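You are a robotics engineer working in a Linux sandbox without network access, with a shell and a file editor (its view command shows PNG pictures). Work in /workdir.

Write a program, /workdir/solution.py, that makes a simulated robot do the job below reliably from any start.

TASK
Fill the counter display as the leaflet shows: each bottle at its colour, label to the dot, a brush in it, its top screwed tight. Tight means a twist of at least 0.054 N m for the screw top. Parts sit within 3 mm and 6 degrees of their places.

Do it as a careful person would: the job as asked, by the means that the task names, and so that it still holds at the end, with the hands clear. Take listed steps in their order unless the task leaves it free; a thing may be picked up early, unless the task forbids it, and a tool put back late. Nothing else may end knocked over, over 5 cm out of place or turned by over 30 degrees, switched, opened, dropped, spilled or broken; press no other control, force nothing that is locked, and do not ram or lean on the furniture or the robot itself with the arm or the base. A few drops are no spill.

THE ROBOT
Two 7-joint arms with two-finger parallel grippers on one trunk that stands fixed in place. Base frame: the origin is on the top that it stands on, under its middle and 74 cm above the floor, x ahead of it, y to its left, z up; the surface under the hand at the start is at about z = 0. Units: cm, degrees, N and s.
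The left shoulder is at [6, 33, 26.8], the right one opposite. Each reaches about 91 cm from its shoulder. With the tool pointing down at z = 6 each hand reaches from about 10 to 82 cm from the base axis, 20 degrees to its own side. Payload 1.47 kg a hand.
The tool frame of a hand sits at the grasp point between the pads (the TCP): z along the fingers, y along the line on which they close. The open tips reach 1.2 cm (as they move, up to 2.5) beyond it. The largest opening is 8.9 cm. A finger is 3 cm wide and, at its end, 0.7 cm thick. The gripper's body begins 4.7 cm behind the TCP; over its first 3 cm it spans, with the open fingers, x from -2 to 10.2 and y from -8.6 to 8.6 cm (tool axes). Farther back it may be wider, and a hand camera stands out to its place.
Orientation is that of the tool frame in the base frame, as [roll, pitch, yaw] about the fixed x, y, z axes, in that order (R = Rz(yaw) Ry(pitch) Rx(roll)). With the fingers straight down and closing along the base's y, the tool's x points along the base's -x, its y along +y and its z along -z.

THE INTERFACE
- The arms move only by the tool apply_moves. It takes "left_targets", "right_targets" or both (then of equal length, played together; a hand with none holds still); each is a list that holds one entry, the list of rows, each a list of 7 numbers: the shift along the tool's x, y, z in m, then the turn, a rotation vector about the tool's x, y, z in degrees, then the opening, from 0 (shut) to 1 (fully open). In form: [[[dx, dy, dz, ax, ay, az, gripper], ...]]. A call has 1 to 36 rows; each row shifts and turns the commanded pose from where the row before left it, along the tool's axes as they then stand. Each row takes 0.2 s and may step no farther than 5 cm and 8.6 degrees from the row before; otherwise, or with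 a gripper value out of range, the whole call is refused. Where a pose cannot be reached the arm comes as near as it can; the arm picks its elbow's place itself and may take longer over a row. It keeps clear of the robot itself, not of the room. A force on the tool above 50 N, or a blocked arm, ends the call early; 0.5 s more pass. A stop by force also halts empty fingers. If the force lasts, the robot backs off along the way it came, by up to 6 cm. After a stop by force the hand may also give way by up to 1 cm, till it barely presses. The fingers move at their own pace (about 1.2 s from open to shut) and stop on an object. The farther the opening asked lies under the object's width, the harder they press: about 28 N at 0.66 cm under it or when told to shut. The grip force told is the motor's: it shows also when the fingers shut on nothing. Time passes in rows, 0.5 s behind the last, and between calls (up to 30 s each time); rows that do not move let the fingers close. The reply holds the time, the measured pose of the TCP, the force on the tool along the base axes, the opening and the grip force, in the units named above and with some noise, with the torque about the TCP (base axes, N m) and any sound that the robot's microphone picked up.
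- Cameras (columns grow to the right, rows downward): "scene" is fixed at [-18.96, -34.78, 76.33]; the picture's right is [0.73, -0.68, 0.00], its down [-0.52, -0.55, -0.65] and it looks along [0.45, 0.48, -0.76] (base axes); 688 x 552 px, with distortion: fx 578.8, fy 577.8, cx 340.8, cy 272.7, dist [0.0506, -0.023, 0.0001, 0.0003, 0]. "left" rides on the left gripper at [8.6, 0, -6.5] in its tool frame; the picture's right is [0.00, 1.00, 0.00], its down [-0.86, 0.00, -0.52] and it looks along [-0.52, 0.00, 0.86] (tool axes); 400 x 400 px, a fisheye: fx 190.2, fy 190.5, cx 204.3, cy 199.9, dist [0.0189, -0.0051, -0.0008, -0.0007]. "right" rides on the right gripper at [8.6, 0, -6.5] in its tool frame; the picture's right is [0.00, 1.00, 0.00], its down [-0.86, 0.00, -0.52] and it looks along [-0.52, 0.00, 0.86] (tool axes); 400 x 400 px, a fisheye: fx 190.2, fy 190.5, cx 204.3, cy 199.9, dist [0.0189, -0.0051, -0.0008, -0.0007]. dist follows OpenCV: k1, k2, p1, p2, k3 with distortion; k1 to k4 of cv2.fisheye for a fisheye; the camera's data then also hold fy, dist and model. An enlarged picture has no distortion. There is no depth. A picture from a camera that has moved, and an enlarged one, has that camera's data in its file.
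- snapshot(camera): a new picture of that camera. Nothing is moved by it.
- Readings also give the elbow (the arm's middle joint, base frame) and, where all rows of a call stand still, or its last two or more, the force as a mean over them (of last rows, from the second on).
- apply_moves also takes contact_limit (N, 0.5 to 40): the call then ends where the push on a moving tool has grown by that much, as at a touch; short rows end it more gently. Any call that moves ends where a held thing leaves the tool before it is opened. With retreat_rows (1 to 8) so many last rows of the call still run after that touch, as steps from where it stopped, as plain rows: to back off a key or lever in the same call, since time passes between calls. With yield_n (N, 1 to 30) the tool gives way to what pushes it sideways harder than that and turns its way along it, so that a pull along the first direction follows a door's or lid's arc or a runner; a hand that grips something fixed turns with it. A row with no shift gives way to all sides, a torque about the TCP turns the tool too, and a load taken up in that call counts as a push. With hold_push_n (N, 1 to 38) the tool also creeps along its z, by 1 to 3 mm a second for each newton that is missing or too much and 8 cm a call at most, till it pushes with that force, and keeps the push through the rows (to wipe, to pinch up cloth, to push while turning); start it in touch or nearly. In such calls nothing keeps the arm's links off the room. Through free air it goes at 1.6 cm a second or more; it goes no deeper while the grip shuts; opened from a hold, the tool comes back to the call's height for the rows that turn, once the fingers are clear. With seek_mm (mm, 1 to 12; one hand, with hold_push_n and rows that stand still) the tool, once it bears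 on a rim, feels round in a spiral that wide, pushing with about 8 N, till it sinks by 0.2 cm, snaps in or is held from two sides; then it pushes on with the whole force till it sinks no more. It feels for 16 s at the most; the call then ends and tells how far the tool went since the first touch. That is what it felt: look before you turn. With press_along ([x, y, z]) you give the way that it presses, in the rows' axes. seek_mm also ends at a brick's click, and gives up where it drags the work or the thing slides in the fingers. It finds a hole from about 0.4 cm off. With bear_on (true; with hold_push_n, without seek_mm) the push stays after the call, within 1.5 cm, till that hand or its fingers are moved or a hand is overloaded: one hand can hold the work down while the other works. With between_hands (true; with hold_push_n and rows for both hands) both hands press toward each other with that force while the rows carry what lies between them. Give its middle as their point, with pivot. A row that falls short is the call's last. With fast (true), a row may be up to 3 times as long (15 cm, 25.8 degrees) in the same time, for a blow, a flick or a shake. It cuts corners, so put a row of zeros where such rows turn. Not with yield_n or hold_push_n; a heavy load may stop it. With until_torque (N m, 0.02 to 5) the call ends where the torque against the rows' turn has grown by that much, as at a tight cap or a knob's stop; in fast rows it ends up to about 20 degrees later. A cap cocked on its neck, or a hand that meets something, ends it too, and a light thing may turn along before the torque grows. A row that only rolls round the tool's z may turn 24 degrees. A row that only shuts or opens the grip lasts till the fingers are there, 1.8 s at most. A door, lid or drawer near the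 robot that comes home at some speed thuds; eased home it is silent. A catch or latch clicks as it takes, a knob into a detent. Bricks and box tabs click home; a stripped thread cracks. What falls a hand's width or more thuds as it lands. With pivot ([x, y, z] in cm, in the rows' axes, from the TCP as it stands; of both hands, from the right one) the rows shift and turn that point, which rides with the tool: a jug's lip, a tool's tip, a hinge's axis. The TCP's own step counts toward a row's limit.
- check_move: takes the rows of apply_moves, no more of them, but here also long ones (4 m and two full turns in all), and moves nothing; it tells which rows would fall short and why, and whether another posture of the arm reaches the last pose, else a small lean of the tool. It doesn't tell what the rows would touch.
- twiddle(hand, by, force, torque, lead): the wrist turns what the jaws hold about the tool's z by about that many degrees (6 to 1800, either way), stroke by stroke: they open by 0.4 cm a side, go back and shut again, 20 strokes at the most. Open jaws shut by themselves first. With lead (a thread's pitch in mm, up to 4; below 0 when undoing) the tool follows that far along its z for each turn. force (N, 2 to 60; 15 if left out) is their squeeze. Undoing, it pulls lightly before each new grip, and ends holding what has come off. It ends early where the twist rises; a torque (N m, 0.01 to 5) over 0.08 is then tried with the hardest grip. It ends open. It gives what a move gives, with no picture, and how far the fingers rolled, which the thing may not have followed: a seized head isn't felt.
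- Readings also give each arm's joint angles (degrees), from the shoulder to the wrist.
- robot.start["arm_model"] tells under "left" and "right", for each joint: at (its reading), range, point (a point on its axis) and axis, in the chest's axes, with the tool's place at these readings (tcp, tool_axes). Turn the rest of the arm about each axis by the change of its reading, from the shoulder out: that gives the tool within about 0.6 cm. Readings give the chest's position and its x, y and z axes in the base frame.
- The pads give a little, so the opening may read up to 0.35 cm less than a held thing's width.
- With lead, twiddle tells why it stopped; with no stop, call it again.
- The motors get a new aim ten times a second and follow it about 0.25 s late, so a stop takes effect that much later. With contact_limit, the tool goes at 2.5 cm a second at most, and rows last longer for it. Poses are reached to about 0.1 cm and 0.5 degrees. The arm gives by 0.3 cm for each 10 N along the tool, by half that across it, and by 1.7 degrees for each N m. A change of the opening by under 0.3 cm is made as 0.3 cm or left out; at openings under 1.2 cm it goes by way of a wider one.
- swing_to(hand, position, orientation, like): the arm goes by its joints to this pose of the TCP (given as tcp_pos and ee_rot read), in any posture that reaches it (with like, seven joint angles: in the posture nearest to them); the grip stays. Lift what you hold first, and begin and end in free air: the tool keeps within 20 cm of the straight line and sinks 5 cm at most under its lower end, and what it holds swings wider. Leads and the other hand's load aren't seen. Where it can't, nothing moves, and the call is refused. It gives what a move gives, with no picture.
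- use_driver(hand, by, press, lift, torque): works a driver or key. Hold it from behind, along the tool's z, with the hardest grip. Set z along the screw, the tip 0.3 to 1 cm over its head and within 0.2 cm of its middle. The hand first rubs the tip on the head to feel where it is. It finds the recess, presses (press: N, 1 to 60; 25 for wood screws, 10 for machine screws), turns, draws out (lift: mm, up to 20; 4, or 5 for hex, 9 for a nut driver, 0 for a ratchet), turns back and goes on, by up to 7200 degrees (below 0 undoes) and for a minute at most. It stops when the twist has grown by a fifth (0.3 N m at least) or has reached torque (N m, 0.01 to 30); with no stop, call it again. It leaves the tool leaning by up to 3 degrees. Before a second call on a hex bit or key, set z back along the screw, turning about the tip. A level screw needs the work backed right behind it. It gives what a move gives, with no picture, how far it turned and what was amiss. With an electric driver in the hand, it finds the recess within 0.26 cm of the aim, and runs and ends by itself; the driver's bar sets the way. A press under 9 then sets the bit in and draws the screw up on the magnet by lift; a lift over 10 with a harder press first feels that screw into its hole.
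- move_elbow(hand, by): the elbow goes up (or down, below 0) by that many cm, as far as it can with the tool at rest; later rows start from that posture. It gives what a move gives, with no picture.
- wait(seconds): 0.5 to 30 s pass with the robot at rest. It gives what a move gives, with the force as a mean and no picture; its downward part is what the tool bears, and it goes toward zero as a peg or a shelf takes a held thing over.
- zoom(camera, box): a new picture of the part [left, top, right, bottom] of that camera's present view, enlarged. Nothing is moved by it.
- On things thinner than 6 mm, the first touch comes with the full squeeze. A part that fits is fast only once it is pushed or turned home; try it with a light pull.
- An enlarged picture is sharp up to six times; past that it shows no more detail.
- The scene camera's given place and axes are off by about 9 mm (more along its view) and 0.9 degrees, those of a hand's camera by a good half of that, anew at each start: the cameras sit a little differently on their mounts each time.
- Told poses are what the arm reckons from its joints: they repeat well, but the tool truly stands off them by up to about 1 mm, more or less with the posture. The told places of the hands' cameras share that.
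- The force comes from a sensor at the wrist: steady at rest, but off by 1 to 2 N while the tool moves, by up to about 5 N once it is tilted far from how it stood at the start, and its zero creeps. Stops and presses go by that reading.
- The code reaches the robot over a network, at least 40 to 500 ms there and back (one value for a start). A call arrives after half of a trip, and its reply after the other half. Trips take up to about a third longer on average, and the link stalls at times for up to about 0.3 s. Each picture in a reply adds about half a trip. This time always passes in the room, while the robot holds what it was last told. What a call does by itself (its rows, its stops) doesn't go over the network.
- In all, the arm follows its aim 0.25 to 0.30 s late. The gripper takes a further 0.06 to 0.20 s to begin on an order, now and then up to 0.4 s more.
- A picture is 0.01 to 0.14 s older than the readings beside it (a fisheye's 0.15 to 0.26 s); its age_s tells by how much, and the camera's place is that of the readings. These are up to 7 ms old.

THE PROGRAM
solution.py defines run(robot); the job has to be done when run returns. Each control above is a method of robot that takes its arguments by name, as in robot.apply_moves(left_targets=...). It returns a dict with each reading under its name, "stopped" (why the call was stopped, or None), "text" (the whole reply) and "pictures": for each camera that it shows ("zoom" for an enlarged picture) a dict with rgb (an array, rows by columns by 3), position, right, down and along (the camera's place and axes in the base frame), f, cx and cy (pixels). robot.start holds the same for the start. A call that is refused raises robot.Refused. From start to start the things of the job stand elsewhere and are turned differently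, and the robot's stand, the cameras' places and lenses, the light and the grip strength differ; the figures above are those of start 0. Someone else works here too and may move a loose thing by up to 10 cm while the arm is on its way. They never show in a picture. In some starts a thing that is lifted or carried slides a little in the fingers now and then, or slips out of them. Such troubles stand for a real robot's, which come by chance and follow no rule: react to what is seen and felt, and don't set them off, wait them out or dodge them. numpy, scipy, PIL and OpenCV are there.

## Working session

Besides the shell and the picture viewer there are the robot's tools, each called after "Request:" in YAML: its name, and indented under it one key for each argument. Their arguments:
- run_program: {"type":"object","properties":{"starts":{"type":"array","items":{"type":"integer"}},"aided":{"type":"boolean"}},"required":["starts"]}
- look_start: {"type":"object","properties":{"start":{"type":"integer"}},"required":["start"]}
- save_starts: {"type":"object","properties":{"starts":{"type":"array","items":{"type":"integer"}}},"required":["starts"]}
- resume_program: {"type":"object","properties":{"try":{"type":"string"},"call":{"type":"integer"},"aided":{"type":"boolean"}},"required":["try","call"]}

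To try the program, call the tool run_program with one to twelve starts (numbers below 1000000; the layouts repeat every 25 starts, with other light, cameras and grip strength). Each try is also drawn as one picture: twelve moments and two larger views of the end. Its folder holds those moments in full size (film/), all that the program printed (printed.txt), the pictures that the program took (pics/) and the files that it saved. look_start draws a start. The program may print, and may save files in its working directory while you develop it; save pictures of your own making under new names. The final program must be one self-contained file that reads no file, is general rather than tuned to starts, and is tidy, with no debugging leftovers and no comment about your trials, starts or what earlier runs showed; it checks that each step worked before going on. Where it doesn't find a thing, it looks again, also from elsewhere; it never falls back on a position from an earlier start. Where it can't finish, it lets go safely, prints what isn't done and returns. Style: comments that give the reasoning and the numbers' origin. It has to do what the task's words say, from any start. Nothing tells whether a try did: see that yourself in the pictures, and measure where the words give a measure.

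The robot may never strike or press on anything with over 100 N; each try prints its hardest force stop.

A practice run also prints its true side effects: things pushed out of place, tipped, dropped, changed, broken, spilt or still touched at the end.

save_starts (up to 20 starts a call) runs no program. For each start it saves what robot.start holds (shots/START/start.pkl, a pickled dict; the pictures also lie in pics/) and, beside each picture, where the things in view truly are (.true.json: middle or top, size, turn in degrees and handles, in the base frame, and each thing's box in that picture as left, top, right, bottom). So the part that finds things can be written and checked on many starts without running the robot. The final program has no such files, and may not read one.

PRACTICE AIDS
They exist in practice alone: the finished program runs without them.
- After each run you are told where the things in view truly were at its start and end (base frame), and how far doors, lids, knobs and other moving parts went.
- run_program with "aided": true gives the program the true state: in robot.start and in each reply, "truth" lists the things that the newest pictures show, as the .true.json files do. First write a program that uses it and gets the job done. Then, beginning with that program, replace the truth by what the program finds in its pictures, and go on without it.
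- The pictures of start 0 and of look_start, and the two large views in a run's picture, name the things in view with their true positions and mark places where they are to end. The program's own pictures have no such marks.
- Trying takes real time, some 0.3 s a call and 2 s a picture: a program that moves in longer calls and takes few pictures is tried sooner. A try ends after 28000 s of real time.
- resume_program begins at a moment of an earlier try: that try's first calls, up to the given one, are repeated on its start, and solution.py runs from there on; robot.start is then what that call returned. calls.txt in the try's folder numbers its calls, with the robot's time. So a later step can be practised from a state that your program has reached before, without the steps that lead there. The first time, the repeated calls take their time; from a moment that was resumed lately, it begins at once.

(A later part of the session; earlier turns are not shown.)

```bash
cd /workdir && cat src/90_job.py src/70_eyes.py
```

```text
# ======================================================================================
# Finding the things, at first and again
# ======================================================================================

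# The leaflet's steps in their order, and how many things each of them takes.
STEPS = {"bottle": 6, "brush": 6, "top": 6, "card": 1}


class Finder:
    def __init__(self, room, mover, eyes):
        self.room, self.mover, self.eyes = room, mover, eyes

    def lacks(self, *kinds):
        return any(len(self.room.all(kind)) < STEPS[kind] for kind in kinds)

    def look_round(self):
        """Find the display, learn the cameras on it, and map the table on both sides."""
        room, eyes = self.room, self.eyes
        for hand in room.hands:
            hand.move(hand.aim.raised(max(33 - hand.aim.p[2], 0)), rest=0)
            eyes.add(hand.snapshot())
        display = eyes.find_display()
        for hand in sorted(room.hands, key=self.mover.cost_of):
            display = eyes.learn_camera(hand, display)
            side = np.sign(hand.arm.shoulder[1])
            for x, y in ((46, 8), (46, 34), (22, 36)):
                eyes.overview(x, display.p[1] + side * y, hands=[hand])
            eyes.overview(12, side * 14, hands=[hand])
        room.things = [Thing("display", display)]
        table = TableMap(eyes.survey)
        self.find_blocks(table)
        room.furniture = Furniture(eyes.survey, room.things)
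        self.find_small_things(table)
        room.furniture = Furniture(eyes.survey, room.things)

    def find_blocks(self, table, kinds=("rack", "rest"), near=None):
        """Find the rack with its brushes and the rest with its card, or note that they moved."""
        for kind in kinds:
            known = self.room.all(kind)
            others = [thing for thing in self.room.things
                      if thing not in known and thing.base not in known]
            pose = table.find_block(kind, others, near, 15)
            if pose is not None and known:
                if abs(wrap(pose.yaw - known[0].pose.yaw)) > 90:
                    pose = pose @ upright((0, 0, 0), 180)
                self.room.shift(known[0], pose)
            elif pose is not None:
                block = Thing(kind, pose)
                rider, seats = ("brush", RACK_HOLES) if kind == "rack" else ("card", [UP * 0.6])
                self.room.things += [block] + [Thing(rider, pose @ Pose(p), block) for p in seats]

    def find_at(self, spot):
        """Look closely at a spot. Tells if a thing was there that wasn't known."""
        thing = self.eyes.examine(spot * (1, 1, 0))
        if thing is None or not self.lacks(thing.kind) or any(
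                norm(thing.middle - other.middle) < 1.5 for other in self.room.things):
            return False
        dbg("found", thing.kind, thing.middle, thing.pose.R[2, 2], truth_of(thing.kind, thing.middle))  # DBG
        self.room.things.append(thing)
        return True

    def find_small_things(self, table, near=None, most_misses=8):
        spots = table.spots(self.room.things)
        dbg("spots", np.array([score for score, _ in spots[:18]]))  # DBG
        for _, spot in spots:
            if not self.lacks("bottle", "brush", "top") or most_misses == 0:
                break
            is_near = near is None or norm((spot - near)[:2]) < 16
            if is_near and all(norm((thing.middle - spot)[:2]) > 2.2 for thing in self.room.things):
                most_misses -= not self.find_at(spot)

    def map_again(self, near=None):
        """A new map, about a place or of the whole table."""
        self.eyes.survey = []
        if near is None:
            middle = self.room.all("display")[0].middle[1]
            places = [(x, middle + y) for y in range(-42, 43, 21) for x in (14, 30, 46)]
        else:
            x, y = np.clip(near[0], 14, 36), near[1]
            places = [(x - 6, y - 14), (x + 10, y - 10), (x, y), (x + 10, y + 10), (x - 6, y + 14)]
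        for x, y in places:
            self.eyes.overview(x, y)
        return TableMap(self.eyes.survey)

    def search_table(self):
        table = self.map_again()
        self.find_blocks(table, [kind for kind in ("rack", "rest") if not self.room.all(kind)])
        self.find_small_things(table, most_misses=12)

    def find_again(self, thing, near):
        """A thing may have been moved by 10 cm, or have dropped from the hand."""
        if thing.kind == "display":
            self.room.shift(thing, self.eyes.find_display(thing.pose))
            return
        if thing.base is not None and thing.home is None:
            block, before = thing.base, thing.base.pose
            self.find_blocks(self.map_again(block.middle), [block.kind], block.pose.p)
            if thing.troubles < 3 or before.gap(block.pose)[0] > 0.5:
                return
        self.room.things.remove(thing)
        if not self.find_at(near):
            self.find_small_things(self.map_again(near), near, most_misses=3)


# ======================================================================================
# The job
# ======================================================================================

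class Job:
    def __init__(self, robot):
        self.link = Link(robot)
        self.room = Room([Hand(self.link, side) for side in ("left", "right")])
        self.mover = Mover(self.room)
        self.eyes = Eyes(self.room, self.mover)
        self.finder = Finder(self.room, self.mover, self.eyes)
        self.worker = Worker(self.room, self.mover, self.eyes)

    def done(self, kind):
        return [thing for thing in self.room.all(kind)
                if thing.home is not None and (kind != "top" or thing.is_tight)]

    def pocket_for(self, thing):
        """A bottle goes by its colour; brushes and tops go into the next open bottle."""
        others = self.room.all(thing.kind)
        free = sorted(set(range(len(POCKETS))) - {other.home for other in others})
        if thing.kind != "bottle":
            return free[0]
        loose = [bottle for bottle in others if bottle.home is None]
        dots = vec(*[np.median(self.eyes.dot_colours[k], axis=0) for k in free])
        _, best = linear_sum_assignment(norm(vec(*[b.colour for b in loose])[:, None] - dots))
        return free[best[loose.index(thing)]]

    def bring(self, thing):
        """One move of a thing: into the display if that can be done, else to a free place."""
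        k = self.pocket_for(thing)
        hand = next((hand for hand in self.room.hands if hand.load is thing), None)
        if hand is None:
            self.eyes.study(thing)
            planner = Planner(self.room, self.mover, thing, seat_of(thing.kind, k))
            hand, posture, grasp = planner.best_take()
            dbg("TAKE", thing.kind, k, thing.middle, hand.side, "lean", np.degrees(np.arccos(-grasp.R[2, 2] * 0.9999999)), posture.round())  # DBG
            self.worker.take(thing, hand, posture, grasp)
        planner = Planner(self.room, self.mover, thing, seat_of(thing.kind, k))
        goals = planner.goals()
        # What didn't go in may sit askew in the fingers; it is better taken anew.
        for goal in goals[1:] + goals[:1] if hand.has_missed else goals:
            plan = planner.best_put(hand, hand.hold.inverse(), goal)
            dbg("PUT", goal, plan and (plan[1].p, plan[0].round()))  # DBG
            if plan and goal == "home":
                return self.worker.insert(hand, *plan, k)
            if plan:
                return self.worker.set_down(hand, *plan)
        return self.put_aside(hand)

    def put_aside(self, hand):
        """Set a load down at any free place, as it is."""
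        planner = Planner(self.room, self.mover, hand.load, None)
        for goal in ("stand", "lie")[:2 - hand.load.pose.is_upright]:
            for _, posture, place in planner.puts(hand, hand.hold.inverse(), goal):
                return self.worker.set_down(hand, posture, place)
        raise Trouble(f"there is no place for the {hand.load.kind}")

    def tighten(self, top):
        planner = Planner(self.room, self.mover, top, seat_of("top", top.home) - UP * 0.3)
        _, grasp = next(grasps("top", Pose()))
        plans = [(cost, hand, posture, place) for hand in self.room.hands for cost, posture, place
                 in itertools.islice(planner.puts(hand, grasp, "home"), 1)]
        if not plans:
            raise Trouble("no hand can turn a top")
        self.worker.tighten(top, *min(plans, key=lambda plan: plan[0])[1:], grasp)

    def next_thing(self, kind):
        """What a hand holds; else the nearest thing, leaving those that gave trouble for last."""
        here = (self.mover.working or self.room.hands[0]).pose.p
        held = [hand.load for hand in self.room.hands if hand.load is not None]
        waiting = held or [thing for thing in self.room.all(kind) if thing not in self.done(kind)]
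        return min(waiting, key=lambda thing: (thing.troubles, norm(thing.middle - here)),
                   default=None)

    def step(self, kind):
        """One of the leaflet's steps. After any trouble it looks again and plans anew."""
        missing, searches, troubles = None, 0, 0
        for _ in range(70):
            thing, count = self.next_thing(kind), len(self.done(kind))
            if count == STEPS[kind]:
                return
            if troubles > 12 or (thing is None and searches > 2):
                break
            try:
                if missing is not None:
                    missing, lost = None, missing
                    self.finder.find_again(lost.thing, lost.near)
                elif thing is None or (self.finder.lacks(kind) and searches == 0):
                    searches += 1
                    self.finder.search_table()
                elif thing.home is not None:
                    self.tighten(thing)
                else:
                    self.bring(thing)
            except Trouble as trouble:
                dbg("TROUBLE", trouble); dump(self, "trouble")  # DBG
                missing = trouble if isinstance(trouble, Missing) else None
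                troubles += 1
                if thing is not None:
                    thing.troubles += 1
            if len(self.done(kind)) > count:
                dbg("DONE", kind, count + 1, truth_of(kind, thing.middle))  # DBG
                searches = troubles = 0
                for hand in self.room.hands:
                    hand.failed_postures = []
        raise Trouble(f"a {kind} can't be found or brought to its place")

    def do(self):
        for tries_left in (2, 1, 0):
            try:
                self.finder.look_round()
                break
            except Trouble as trouble:
                dbg("TROUBLE", trouble)  # DBG
                self.eyes.forget()
                if not tries_left:
                    raise
        dump(self, "seen")  # DBG
        for kind in STEPS:
            self.step(kind)

    def withdraw(self):
        """Set down what is still held, and take both arms up and away from the table."""
        for hand in self.room.hands:
            with contextlib.suppress(Trouble):
                if hand.load is not None:
                    self.put_aside(hand)
        for hand in sorted(self.room.hands, key=self.mover.cost_of):
            with contextlib.suppress(Trouble):
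                self.mover.park(hand, vec(60, 0, 0))


def run(robot):
    job = Job(robot)
    try:
        job.do()
        print("The display is filled.")
    except Trouble as trouble:
        left = [f"{count - len(job.done(kind))} x {kind}" for kind, count in STEPS.items()
                if len(job.done(kind)) < count]
        print(f"Not done: {', '.join(left)}, as {trouble}.")
    job.withdraw()
# ======================================================================================
# Looking: where to hold a camera, and what its pictures add to the room
# ======================================================================================

SIGHT_LINES = [UP] + [level(yaw) * np.cos(np.radians(rise)) + UP * np.sin(np.radians(rise))
                      for rise in (72, 55, 40) for yaw in range(0, 360, 20)]
GOOD_FIT = 0.69     # things fit by 0.75 or more, a riser's leg by 0.65 at most


def from_above(line):
    return np.degrees(np.arccos(min(line[2], 1.0))) / 12


class Eyes:
    def __init__(self, room, mover):
        self.room, self.mover = room, mover
        self.forget()

    def forget(self):
        self.survey = []    # whole pictures of the table as it stands now
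        self.dot_colours = [[] for _ in DOTS]

    def take_up(self, options, target, skip=(), sight=True):
        """Bring a hand to the best of (cost, (hand, pose)) that sees the target."""
        obstacles = {hand: self.mover.obstacles(hand, target) for hand in self.room.hands}
        screens = {hand: self.mover.obstacles(hand, target, skip) for hand in self.room.hands}

        def solve(option):
            hand, pose = option
            if pose.p[2] - 2.5 < TRAVEL_FLOOR + 1:
                return None
            for cost, posture, _ in obstacles[hand].postures([pose], self.mover.balls(hand), 2):
                if not sight or screens[hand].sees(posture, pose.at(hand.mount.place), target):
                    return cost, (hand, posture, pose)
            return None

        options = [(cost + self.mover.cost_of(option[0]), option) for cost, option in options]
        for hand, posture, pose in itertools.islice(ranked(options, solve), 3):
            try:
                self.mover.go(hand, posture, pose, target)
                hand.move(pose, rest=0)
                return hand
            except Trouble as trouble:
                dbg("view failed", trouble)  # DBG
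                continue
        return None

    def look_from(self, cameras, target, skip=(), hands=None, sight=True):
        """Hold a camera at the best of (cost, place), with the target clear of the fingers."""
        options = []
        costs, places = vec(*[cost for cost, _ in cameras]), vec(*[p for _, p in cameras])
        for hand in hands or self.room.hands:
            if norm((target - hand.arm.shoulder)[:2]) > 85:
                continue
            for yaw, tilt in itertools.product(range(0, 360, 30), (10, -15, 35)):
                R = tool_down(yaw, tilt)
                right, down, along = ((target - places) @ R @ CAMERA_AXES).T
                sideways, upward = np.degrees(np.arctan2([right, -down], along))
                # The fingertips come into view 7 degrees under the picture's middle, and
                # the fisheye grows blurred toward its edge.
                cost = costs + (abs(tilt - 10) + np.hypot(sideways, upward)) / 80
                options += [(cost[i], (hand, Pose(places[i] - R @ hand.mount.place, R)))
                            for i in np.flatnonzero((np.abs(sideways) < 30) & (upward > 4)
                                                    & (upward < 38))]
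        return self.take_up(options, target, skip, sight)

    def close_up(self, target, radius, cost_of_line, skip=()):
        """An enlarged picture, along the best line of sight that a camera can take up."""
        cameras = [(cost_of_line(line) + more, target + (15 + radius + 8 * more) * line)
                   for line in SIGHT_LINES for more in (0, 1) if cost_of_line(line) < 5]
        hand = cameras and self.look_from(cameras, target, skip)
        return hand.zoom(target, radius) if hand else None

    def overview(self, x, y, height=38.0, hands=None):
        """Add a whole picture from about this place, looking down."""
        cameras = [(norm(vec(*shift)) / 6, vec(x, y, height) + shift)
                   for shift in itertools.product((0, 6), (-6, 0, 6), (0, 6))]
        hand = self.look_from(cameras, vec(x, y, 0), hands=hands, sight=False)
        return hand and self.add(hand.snapshot())

    def add(self, picture):
        self.survey.append(picture)
        # The walls can't stand nearer than the table reaches.
        points = grid(np.arange(5, 45, 2), np.arange(-120, 121), [0])[:, :, 0]
        seen = points[0, picture.sample(picture.bare, points).mean(axis=0) > 0.25, 1]
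        self.room.sides = [min([self.room.sides[0], *seen + 1]),
                           max([self.room.sides[1], *seen - 1])]
        return picture

    def find_display(self, before=None):
        """The display's pose, from anywhere on the table or from near where it was before."""
        y0 = 0 if before is None else before.p[1]
        yaws = range(0, 360, 4) if before is None else before.yaw + np.arange(-60, 61, 3)
        for x, y in ((30, 0), (30, 25), (30, -25), (15, 15), (15, -15), (40, 0)):
            picture = self.overview(x, y0 + y)
            pose = picture and search_display(picture, vec(22, y0 + y, 0), 32, yaws)
            if pose is not None and before is None:
                return pose
            if pose is not None:
                picture = self.close_up(pose.at((0, 0, DISPLAY_TOP)), 15,
                                        lambda line: from_above(line) / 2 + 2 * line @ pose.R[:, 1],
                                        self.room.things)
                dots = measure_dots(picture, pose, 1.5) if picture else {}
                if len(dots) > 3 and self.are_right(picture, dots):
                    return display_from_dots(dots, pose)
        raise Trouble("the display is not to be seen")

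    def are_right(self, picture, dots):
        """A display that was moved by a whole pitch shows other colours at the same places."""
        return all(norm(colour_at(picture, dot + circle(0.4, 0))
                        - np.median(self.dot_colours[k], axis=0)) < 0.4 for k, dot in dots.items())

    def learn_camera(self, hand, display):
        """Fit a camera's mount to the dots.

        Turning the hand shows where the camera sits beside the tool's axis, two heights
        show how far back, and going along the row shows how it is turned.
        """
        sightings = []
        for along, height, turned in ((-4, 15, -135), (4, 15, -45), (-4, 15, 45), (4, 15, 135),
                                      (-17, 28, 120), (17, 28, 60), (0, 28, -60)):
            middle = display.at((along, 1.5, 0))
            outward = heading(display.p - hand.arm.shoulder)
            options = [(distance / 2 + abs(more) / 10,
                        (hand, Pose(middle + distance * level(outward + way) + UP * height,
                                    tool_down(outward + turned + more))))
                       for distance in (0, 4, 8, 12) for way in (0, -60, 60, 180)
                       for more in (0, -20, 20) if distance or not way]
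            if self.take_up(options, display.at((0, 0, DISPLAY_TOP)), sight=False) is None:
                continue
            whole = self.add(hand.snapshot())
            rough = search_display(whole, display.p, 2.5, display.yaw + np.arange(-8, 9, 4))
            picture = hand.zoom(display.at((0, 0, DISPLAY_TOP)), 15)
            if rough is None or picture is None:
                continue
            for k, dot in measure_dots(picture, rough, 1.5).items():
                sightings.append((picture, k, picture.project(dot)))
                self.dot_colours[k].append(colour_at(picture, dot + circle(0.4, 0)))
        if (len({picture for picture, _, _ in sightings}) < 4
                or len({k for _, k, _ in sightings}) < len(DOTS)):
            raise Trouble(f"the {hand.side} camera saw too few dots")
        display, miss = calibrate(hand.mount, sightings, display)
        dbg("mount", hand.side, hand.mount.place, hand.mount.twist, display.p, display.yaw, len(sightings), round(miss, 3))  # DBG
        if miss > 0.06:
            raise Trouble(f"the {hand.side} camera's views of the dots don't agree")
        return display

    def examine(self, spot):
        """The small thing at a spot of the map, or None."""
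        pictures = [self.close_up(spot + UP * 1.7, 5, from_above)]
        if pictures[0] is None:
            return None
        score, thing = recognise(pictures, spot, 2.0)
        first = unit(pictures[0].camera.p - spot)
        if score > 0.45 and (score < 0.75 or first[2] < 0.85):
            second = self.close_up(spot + UP * 1.7, 5,
                                   lambda line: from_above(line) / 2 + 4 * (line @ first > 0.9))
            pictures += [second] if second else []
            score, thing = recognise(pictures, spot, 2.0)
        if score < GOOD_FIT:
            return None
        if thing.kind == "bottle":
            thing.colour = polish_colour(pictures[0], thing)
        for picture in pictures:
            read_marks(picture, thing)
        return thing

    def confirm(self, picture, thing):
        """Measure a thing again where it is supposed to be."""
        if picture is None:
            raise Missing(thing, thing.middle)
        steepness = unit(picture.camera.p - thing.middle)[2]
        if thing.kind == "card":
            score, pose = locate_card(picture, thing)
        elif thing.kind == "bottle":
            score, pose = locate([picture], thing, [0], 0.2)
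        else:
            score, pose = locate([picture], thing)
        dbg("confirm", thing.kind, score, pose.p - thing.pose.p, pose.gap(thing.pose)[1], steepness)  # DBG
        # Seen from low down, a thing stands against more than the table.
        if score < (0.55 if steepness > 0.65 else 0.35):
            raise Missing(thing, thing.middle)
        if thing.kind == "bottle":
            # Unless the view is steep, the neck hides the edge that tells how far off it is.
            pose = thing.pose.toward(pose, float(np.clip((steepness - 0.82) / 0.12, 0, 1)))
        elif steepness < 0.65 and thing.kind != "card":
            pose = thing.pose.toward(pose, 0.5)
        thing.pose = pose

    def study(self, thing):
        """Look at the card's face, and at other things until the label or open end is known."""
        if thing.kind == "card":
            picture = self.close_up(thing.middle, 11, skip=[thing, thing.base],
                                    cost_of_line=lambda v: 4 - 4 * abs(v @ thing.pose.R[:, 1]))
            self.confirm(picture, thing)
        for _ in range(3):
            if thing.is_oriented:
                return
            normals = vec(*[face.R[:, 2] for face in faces(thing)])[np.isnan(thing.marks)]

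            def cost_of_line(line):
                facing = normals @ line
                return 5.5 - 3.5 * np.sum(np.minimum(facing[facing > 0.42], 0.6))

            picture = self.close_up(thing.middle, 4.5, cost_of_line, [thing])
            if picture is None:
                return
            self.confirm(picture, copy.copy(thing))
            read_marks(picture, thing)
            dbg("marks", thing.kind, thing.marks)  # DBG

    def measure_display(self, hand, near):
        """Set the display's pose from the dots that a hand sees about a place in it."""
        display = self.room.all("display")[0]
        dots = {}
        for x, radius in ((near[0], 9), (0.6 * near[0], 15)):
            picture = hand.zoom(display.pose.at((x, 0.5, DISPLAY_TOP)), radius)
            more = measure_dots(picture, display.pose, 0.8) if picture else {}
            if not self.are_right(picture, more):
                raise Missing(display, display.middle)
            dots.update(more)
            if len(dots) >= 2:
                break
        if not dots:
            raise Missing(display, display.middle)
        pose = display_from_dots(dots, display.pose)
        dbg("dots", list(dots), pose.local(display.pose.at(near)) - near, wrap(pose.yaw - display.pose.yaw))  # DBG
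        self.room.shift(display, pose)
```

```bash
cd /workdir && cat src/50_room.py
```

```text
# ======================================================================================
# The room, and ways through it
# ======================================================================================

# The robot's own fixed parts: the post with its plate, pole and head, and for each arm
# a flange, a column and the plugs behind it.
POLE = Pose((0, 0, 11), rot("y", -16.7))
FIXTURES = [(Pose((0, 0, 2)), (10, 10, 4), 5), (Pose((0, 0, 6)), (8, 8, 5), 4),
            (Pose((-2, 0, 9.3)), (18, 5.6, 3.6), 0), (POLE @ Pose((0, 0, 35)), (3.4, 3.4, 72), 1.7),
            (Pose((-20, 0, 81)), (16, 16, 12), 0)]
for _y in (-33, 33):
    FIXTURES += [(Pose((6, _y, 0.5)), (12.7, 12.7, 1.0), 6.35),
                 (Pose((6, _y, 8)), (9.4, 9.4, 16), 4.7), (Pose((-1, _y, 3)), (7, 5, 4), 1)]

# The air to leave round each part. The links get most: the robot picks its elbow's place.
FINGER_AIR, BODY_AIR, LINK_AIR, ROBOT_AIR, WALL_AIR = 0.1, 0.5, 2.0, 0.6, 1.5
TRAVEL_AIR = 1.5    # added on the way from one place to another
SWING_AIR = 3.2     # swing_to refuses ways that pass nearer to the robot than about this
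HIGHEST_THING = 12.0
# Away from its work a hand stays over the height of a bottle, as one may have been moved.
TRAVEL_FLOOR = 5.2
# The leaflet's stand and the risers stand along the far side of the table.
FURNITURE_FROM, FURNITURE_HEIGHT = 40.0, 28.0


class Furniture:
    """All the space on the far side through which no picture has seen the table or a thing."""

    def __init__(self, pictures, things):
        self.corner = vec(FURNITURE_FROM - 12, -110, 0.5)
        cells = grid(np.arange(62), np.arange(221), np.arange(FURNITURE_HEIGHT + 12)) + self.corner
        filled = (cells[..., 0] >= FURNITURE_FROM) & (cells[..., 2] < FURNITURE_HEIGHT)
        for picture in pictures:
            camera = picture.camera
            depth = cv2.erode(picture.bare, np.ones((2, 2))) * 1000
            for pose, size, _ in (box for thing in things for box in thing.boxes()):
                corners = pose.at(box_corners(vec(*size) + 1.4))
                if pose.p[0] > FURNITURE_FROM - 15 and camera.local(corners)[:, 2].min() > 3:
                    cover = np.zeros_like(depth)
                    cv2.fillConvexPoly(cover, cv2.convexHull(np.int32(picture.project(corners))),
                                       norm(pose.p - camera.p) + max(size) / 2 + 1)
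                    depth = np.maximum(depth, cover)
            depth = cv2.erode(depth, np.ones((2, 2)))
            seen = cells[filled]
            filled[filled] = picture.sample(depth, seen) < norm(seen - camera.p)
        # Small clouds in the air are only where the hands stood in the way of each view.
        parts, _ = ndimage.label(ndimage.binary_opening(filled, np.ones((2, 2, 1))))
        filled = (parts > 0) & (np.bincount(parts.ravel())[parts] > 1000)
        self.field = ndimage.distance_transform_edt(~filled) - 0.8

    def distance(self, points):
        cells = np.moveaxis(points - self.corner, -1, 0)
        return ndimage.map_coordinates(self.field, cells, order=1, mode="nearest")


class Room:
    """What is known to be in the hands' way."""

    def __init__(self, hands):
        self.hands, self.things = hands, []
        # Nothing is assumed about the room beyond the part of the top that was seen.
        self.sides = [-52.0, 52.0]
        self.furniture = None   # a Furniture, once it has been mapped

    def all(self, kind):
        return [thing for thing in self.things if thing.kind == kind]

    def shift(self, thing, pose):
        """Note a thing's new pose; what sits in it goes along."""
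        for rider in self.things:
            if rider.base is thing:
                rider.pose = pose @ thing.pose.inverse() @ rider.pose
        thing.pose = pose

    def other(self, hand):
        return next(other for other in self.hands if other is not hand)

    def parking(self, hand, work):
        """A posture out of the other hand's way: the arm stands up over its base.

        The shoulder is broad, so it turns its narrow side to work that is close by.
        """
        to_work = hand.arm.mirror @ (work - hand.arm.shoulder)
        posture = vec(0, -25, 0, 55, 0, 35, 0)
        parked = np.abs(hand.posture - posture)[1:].max() < 20
        posture[0] = hand.posture[0] if parked else np.clip(hand.posture[0], -90, 90)
        if norm(to_work[:2]) < 28:
            narrow = np.clip(heading(to_work), -170, 170)
            if not parked or abs(narrow - posture[0]) > 12:
                posture[0] = narrow
        return hand.posture if parked and posture[0] == hand.posture[0] else posture

    def distance(self, points, solids, floor):
        """From points to a floor, the walls, the furniture and the given solids."""
        x, y, z = np.moveaxis(points, -1, 0)
        d = np.minimum(z - floor, np.minimum(y - self.sides[0], self.sides[1] - y) - WALL_AIR)
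        if self.furniture is None:
            d = np.minimum(d, np.minimum(z - HIGHEST_THING, np.maximum(FURNITURE_FROM - x, z - FURNITURE_HEIGHT)))
        else:
            d = np.minimum(d, self.furniture.distance(points))
        low = z < HIGHEST_THING + 10
        if solids is not None and low.any():
            d[low] = np.minimum(d[low], solids.distance(points[low]))
        return d


class Obstacles:
    """The room as one arm meets it, with the other arm in a given posture."""

    fixtures = Solids(FIXTURES)

    def __init__(self, room, hand, other_posture, skip=()):
        self.room, self.hand, self.arm = room, hand, hand.arm
        self.floor, self.robot_air = 0.0, ROBOT_AIR
        boxes = [box for thing in room.things if thing not in skip and thing is not hand.load
                 for box in thing.boxes()]
        self.solids = Solids(boxes) if boxes else None
        other = room.other(hand)
        tcp, R, links = other.arm.forward(other_posture[None])
        balls = hand_balls(FULL_OPENING)[FINGER_BALLS // 2 - 5:]
        self.other = (np.vstack([links[0], Pose(tcp[0], R[0]).at(balls[:, :3])]),
                      np.concatenate([BALLS[:, 3], balls[:, 3] + 2.0]))

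    def for_swings(self, more_air=0.0):
        wider = copy.copy(self)
        wider.floor, wider.robot_air = TRAVEL_FLOOR, SWING_AIR + more_air
        return wider

    @staticmethod
    def between(points, radii, others, other_radii):
        square = (np.sum(points ** 2, axis=-1)[..., None] - 2 * points @ others.swapaxes(-1, -2)
                  + np.sum(others ** 2, axis=-1)[..., None, :])
        return (np.sqrt(np.abs(square)) - radii[:, None] - other_radii).min(axis=(-1, -2))

    def airs_of(self, points, radii, air):
        """For each set of balls, the spare air in the room and the distance to the robot."""
        return ((self.room.distance(points, self.solids, self.floor) - radii - air).min(axis=-1),
                np.minimum((self.fixtures.distance(points) - radii).min(axis=-1) + 0.4,
                           self.between(points, radii, *self.other)))

    def hand_airs(self, tcp, R, balls):
        points = tcp[:, None] + balls[:, :3] @ R.swapaxes(1, 2)
        air = np.full(len(balls), BODY_AIR)
        air[:FINGER_BALLS] = FINGER_AIR
        return (*self.airs_of(points, balls[:, 3], air), points)

    def arm_airs(self, q, balls):
        tcp, R, links = self.arm.forward(q)
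        *airs, points = self.hand_airs(tcp, R, balls)
        moving = BALL_LINK >= 3
        room, robot = np.minimum(airs, self.airs_of(links[:, moving], BALLS[moving, 3], LINK_AIR))
        ends = [(points, balls[:, 3], 4), (links[:, BALL_LINK == 6], BALLS[BALL_LINK == 6, 3], 3),
                (links[:, BALL_LINK == 5], BALLS[BALL_LINK == 5, 3], 1)]
        for middles, radii, last_link in ends:
            inner = BALL_LINK <= last_link
            robot = np.minimum(robot, self.between(middles, radii, links[:, inner], BALLS[inner, 3]))
        return room, robot

    def arm_spare(self, q, balls):
        """The spare air in each posture; below zero, something is too close."""
        room, robot = self.arm_airs(q, balls)
        return np.minimum(room, 2 * (robot - self.robot_air))

    def sees(self, posture, camera, target):
        """Whether the line of sight passes everything, this arm included."""
        line = np.linspace(target + UP * 0.5, camera, 40)[:-8]
        width = np.full(len(line), 0.4)
        links = self.arm.forward(posture[None])[2][0]
        blocks = [self.fixtures.distance(line).min() - 0.4, self.between(line, width, *self.other),
                  self.between(line, width, links, BALLS[:, 3])]
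        if self.solids is not None:
            blocks.append(self.solids.distance(line).min() - 0.4)
        return min(blocks) > 0

    def way_out(self, posture, balls, more_air=0.0):
        """The nearest posture, in a straight line from this one, that has room for a swing."""
        wider = self.for_swings(more_air)
        if wider.arm_spare(posture[None], balls)[0] >= 0:
            return posture
        start = self.arm.pose(posture)
        least = min(0.0, self.arm_spare(posture[None], balls)[0] - 0.05)
        ways = vec(UP, *[unit(level(yaw) + UP * rise)
                         for rise in (1, 0) for yaw in range(0, 360, 30)])
        q = np.tile(posture, (len(ways), 1))
        for distance in range(2, 21, 2):
            reached = self.arm.follow(q, Pose(start.p + distance * ways, start.R))
            fine = (self.arm.slack(reached) > 1) & (np.abs(reached - q).max(axis=1) < 20)
            q, ways = reached[fine], ways[fine]
            fine = self.arm_spare(q, balls) >= least if len(q) else []
            q, ways = q[fine], ways[fine]
            if not len(q):
                return None
            spare = wider.arm_spare(q, balls)
            if spare.max() >= 0:
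                return q[spare.argmax()]
        return None

    def postures(self, poses, balls, count=1):
        """The best postures that lead straight through the poses, as (cost, first, last)."""
        path = along_path(poses, 3.0, 20.0)
        room, robot, _ = self.hand_airs(np.array([pose.p for pose in path]),
                                        np.array([pose.R for pose in path]), balls)
        if room.min() < 0 or robot.min() < ROBOT_AIR:
            return []
        first = self.arm.inverse(poses[0])
        first = first[self.arm.slack(first) > 3]
        # An upright elbow (third and fifth joint near zero) keeps the arm over the things
        # and clear of the post; a straight wrist or arm makes the joints race.
        cost = (np.abs(first[:, [2, 4]]).sum(axis=1) / 120 + np.abs(first[:, 0]) / 400
                + np.abs(first - self.hand.posture).max(axis=1) / 500
                + np.maximum(25 - np.abs(first[:, 5]), 0) / 10
                + np.maximum(50 - first[:, 3], 0) / 10)
        for failed in self.hand.failed_postures:
            cost += 6 * np.maximum(1 - np.abs(first - failed).max(axis=1) / 40, 0)
        alive, q = np.arange(len(first)), first
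        least = np.tile(vec(1.5, SWING_AIR + 0.5), (len(first), 1))
        for pose in path:
            if not len(alive):
                return []
            reached = self.arm.follow(q, pose)
            fine = (self.arm.slack(reached) > 2) & (np.abs(reached - q).max(axis=1) < 30)
            alive, q = alive[fine], reached[fine]
            if len(alive):
                least[alive] = np.minimum(least[alive], np.transpose(self.arm_airs(q, balls)))
                cost[alive] += np.maximum(10 - self.arm.slack(q), 0) / (10 * len(path))
                fine = np.all(least[alive] >= (0, ROBOT_AIR), axis=1)
                alive, q = alive[fine], q[fine]
        cost = cost[alive] + (vec(1.5, SWING_AIR + 0.5) - least[alive]) @ (0.8, 1.0)
        best = ((cost[i], first[alive[i]], q[i]) for i in np.argsort(cost)[:count + 1])
        return list(itertools.islice((ends for ends in best if all(
            self.way_out(end, balls) is not None for end in ends[1:len(poses) + 1])), count))

    def free_roll(self, posture, balls, way):
        """How many degrees the tool can roll about its z, one way (1) or the other (-1)."""
        start, q = self.arm.pose(posture), [posture]
        for angle in range(15, 346, 15):
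            reached = self.arm.follow(q[-1][None], start @ upright((0, 0, 0), way * angle))[0]
            if self.arm.slack(reached) < 1.5 or np.abs(reached - q[-1]).max() > 25:
                break
            q.append(reached)
        spare = self.arm_spare(np.array(q), balls)
        return 15 * (np.argmin(np.append(spare >= min(0, spare[0] - 0.05), False)) - 1)

    def route(self, goal, balls, keep_up, seed):
        """Postures that lead from the present one to the goal by straight joint moves.

        keep_up is a direction in the tool frame that has to stay about upright.
        """
        start = self.hand.posture
        ends = np.array([start, goal])
        end_places, end_axes, _ = self.arm.forward(ends)
        end_spares = self.arm_spare(ends, balls) - 0.1
        # The wrist can't change over to its other side (the sixth joint's sign) without a lean.
        lean = 0.9 if start[5] * goal[5] > 0 and seed < 2 else 0.35
        if keep_up is not None:
            lean = min(lean, (end_axes @ keep_up)[:, 2].min() - 0.05)

        def is_free(a, b):
            q = np.linspace(a, b, int(np.abs(b - a)[:6].max() / 2 + abs(b - a)[6] / 6) + 3)
            tcp, R, _ = self.arm.forward(q)
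            if keep_up is not None and (R @ keep_up)[:, 2].min() < lean:
                return False
            # Near either end the way can't be roomier than that end itself.
            need = (end_spares + 0.1 * norm(tcp[:, None] - end_places)).min(axis=1)
            need = np.minimum(need, TRAVEL_AIR if seed < 2 else 0.3)
            return all((self.arm_spare(q[part], balls) >= need[part]).all()
                       for part in (np.s_[::5], np.s_[:]))

        def lifted(q, by):
            pose = self.arm.pose(q).shifted(by)
            if keep_up is not None and lean > 0.5:
                now = pose.R @ keep_up
                pose.R = turn(np.degrees(np.cross(now, UP))) @ pose.R
            return self.arm.follow(q[None], pose, 8)[0]

        if is_free(start, goal):
            return [goal]
        # Two trees grow from the ends, first just upward and then ever more at random.
        random = np.random.default_rng(seed)
        trees = [[[start]], [[goal]]]
        for attempt in range(400):
            side = attempt % 2
            if attempt < 8:
                via = lifted(ends[side], UP * (5, 10, 16, 24)[attempt // 2])
            else:
                spread = min(attempt / 2, 50)
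                via = start + random.uniform(-0.1, 1.1) * (goal - start)
                via = lifted(via + random.normal(0, spread, 7), UP * random.uniform(0, 15))
            if self.arm.slack(via) < 3 or self.arm_spare(via[None], balls)[0] < 0:
                continue
            links = [next((branch for branch in sorted(tree, key=lambda b: (
                len(b) * 40 + norm(b[-1] - via)))[:3] if is_free(branch[-1], via)), None)
                for tree in trees]
            if all(links):
                way = links[0] + [via] + links[1][::-1]
                for i in range(len(way) - 2, 0, -1):
                    if is_free(way[i - 1], way[i + 1]):
                        del way[i]
                return way[1:]
            for tree, branch in zip(trees, links):
                if branch:
                    tree.append(branch + [via])
        return None


def ranked(options, solve, usual=0.5):
    """Solutions in the order of their whole cost, solving no more options than needed.

    options are (cost, option); solve(option) gives None or (further cost, solution). An
    option that is still unsolved is taken to have the usual further cost.
    """
    solved = []
    for index, (cost, option) in enumerate(sorted(options, key=lambda pair: pair[0])[:1500]):
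        while solved and solved[0][0] < cost + usual:
            yield heapq.heappop(solved)[2]
        answer = solve(option)
        if answer is not None:
            heapq.heappush(solved, (cost + answer[0], index, answer[1]))
    yield from (solution for _, _, solution in sorted(solved))


class Mover:
    """Takes a hand to a posture, after the other arm has got out of the way."""

    def __init__(self, room):
        self.room, self.working = room, None

    def obstacles(self, hand, work=None, skip=()):
        """With the other arm as it stands, or as it will be parked for work at this place."""
        other = self.room.other(hand)
        posture = other.posture if work is None else self.room.parking(other, work)
        return Obstacles(self.room, hand, posture, skip)

    @staticmethod
    def balls(hand):
        balls = hand_balls(hand.asked if hand.load is None else hand.opening)
        if hand.load is None:
            return balls
        load = vec(*LOAD_BALLS[hand.load.kind])
        return np.vstack([balls, np.c_[hand.hold.at(load[:, :3]), load[:, 3]]])

    def travel(self, hand, goal, pose=None):
        """Swing to a posture; out of a cramped place and into one, go in a straight line."""
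        obstacles, balls = self.obstacles(hand), self.balls(hand)
        pose = pose or hand.arm.pose(goal)
        is_open_bottle = hand.load is not None and hand.load.kind == "bottle"
        for attempt in range(4):
            more_air = (0.0, 1.5, 0.0, 3.0)[attempt]
            out, entry = (obstacles.way_out(q, balls, more_air) for q in (hand.posture, goal))
            if out is not None and np.any(out != hand.posture):
                by = hand.arm.pose(out).p - hand.arm.pose(hand.posture).p
                hand.move(hand.aim.shifted(by), rest=0)
            way = obstacles.for_swings(more_air).route(
                goal if entry is None else entry, balls,
                hand.hold.R[:, 2] if is_open_bottle else None, attempt)
            try:
                for posture in self.short_swings(hand, way or []):
                    hand.swing(posture, pose if np.all(posture == goal) else None)
            except Refusal:
                continue
            if way is not None:
                if np.any(way[-1] != goal):
                    hand.move(pose, rest=0)
                return
        hand.failed_postures.append(goal)
        raise Trouble(f"there is no free way for the {hand.side} arm")

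    @staticmethod
    def short_swings(hand, way):
        """The way in swings so short that the robot takes them instead of finding its own."""
        for a, b in zip([hand.posture] + way, way):
            for count in itertools.count(1):
                q = np.linspace(a, b, 4 * count + 1)
                tcp = hand.arm.forward(q)[0]
                bulge = tcp[2::4] - (tcp[:-1:4] + tcp[4::4]) / 2
                if norm(bulge).max() < 8 and bulge[:, 2].min() > -2:
                    break
            yield from (*q[4:-1:4], b)

    def park(self, hand, work):
        posture = self.room.parking(hand, work)
        if np.abs(posture - hand.posture).max() < 1:
            return
        q = np.linspace(np.append(hand.posture[0], posture[1:]), posture, 12)
        if self.obstacles(hand).for_swings().arm_spare(q, self.balls(hand)).min() < 0:
            self.stand_back(self.room.other(hand))
        self.travel(hand, posture)

    def stand_back(self, hand):
        """Take a hand to its own side, so that the other shoulder has room to turn."""
        obstacles = self.obstacles(hand)
        for yaw in (0, 45, -45, 90, -90, 180):
            pose = Pose((32, 0.6 * hand.arm.shoulder[1], 26), rot("z", yaw) @ hand.aim.R)
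            for _, posture, _ in obstacles.postures([pose], self.balls(hand)):
                return self.travel(hand, posture, pose)
        return None

    def go(self, hand, posture, pose, work):
        self.park(self.room.other(hand), work)
        self.working = hand
        self.travel(hand, posture, pose)

    def cost_of(self, hand):
        """Changing hands takes time."""
        return 0.0 if hand is self.working else 0.8
```

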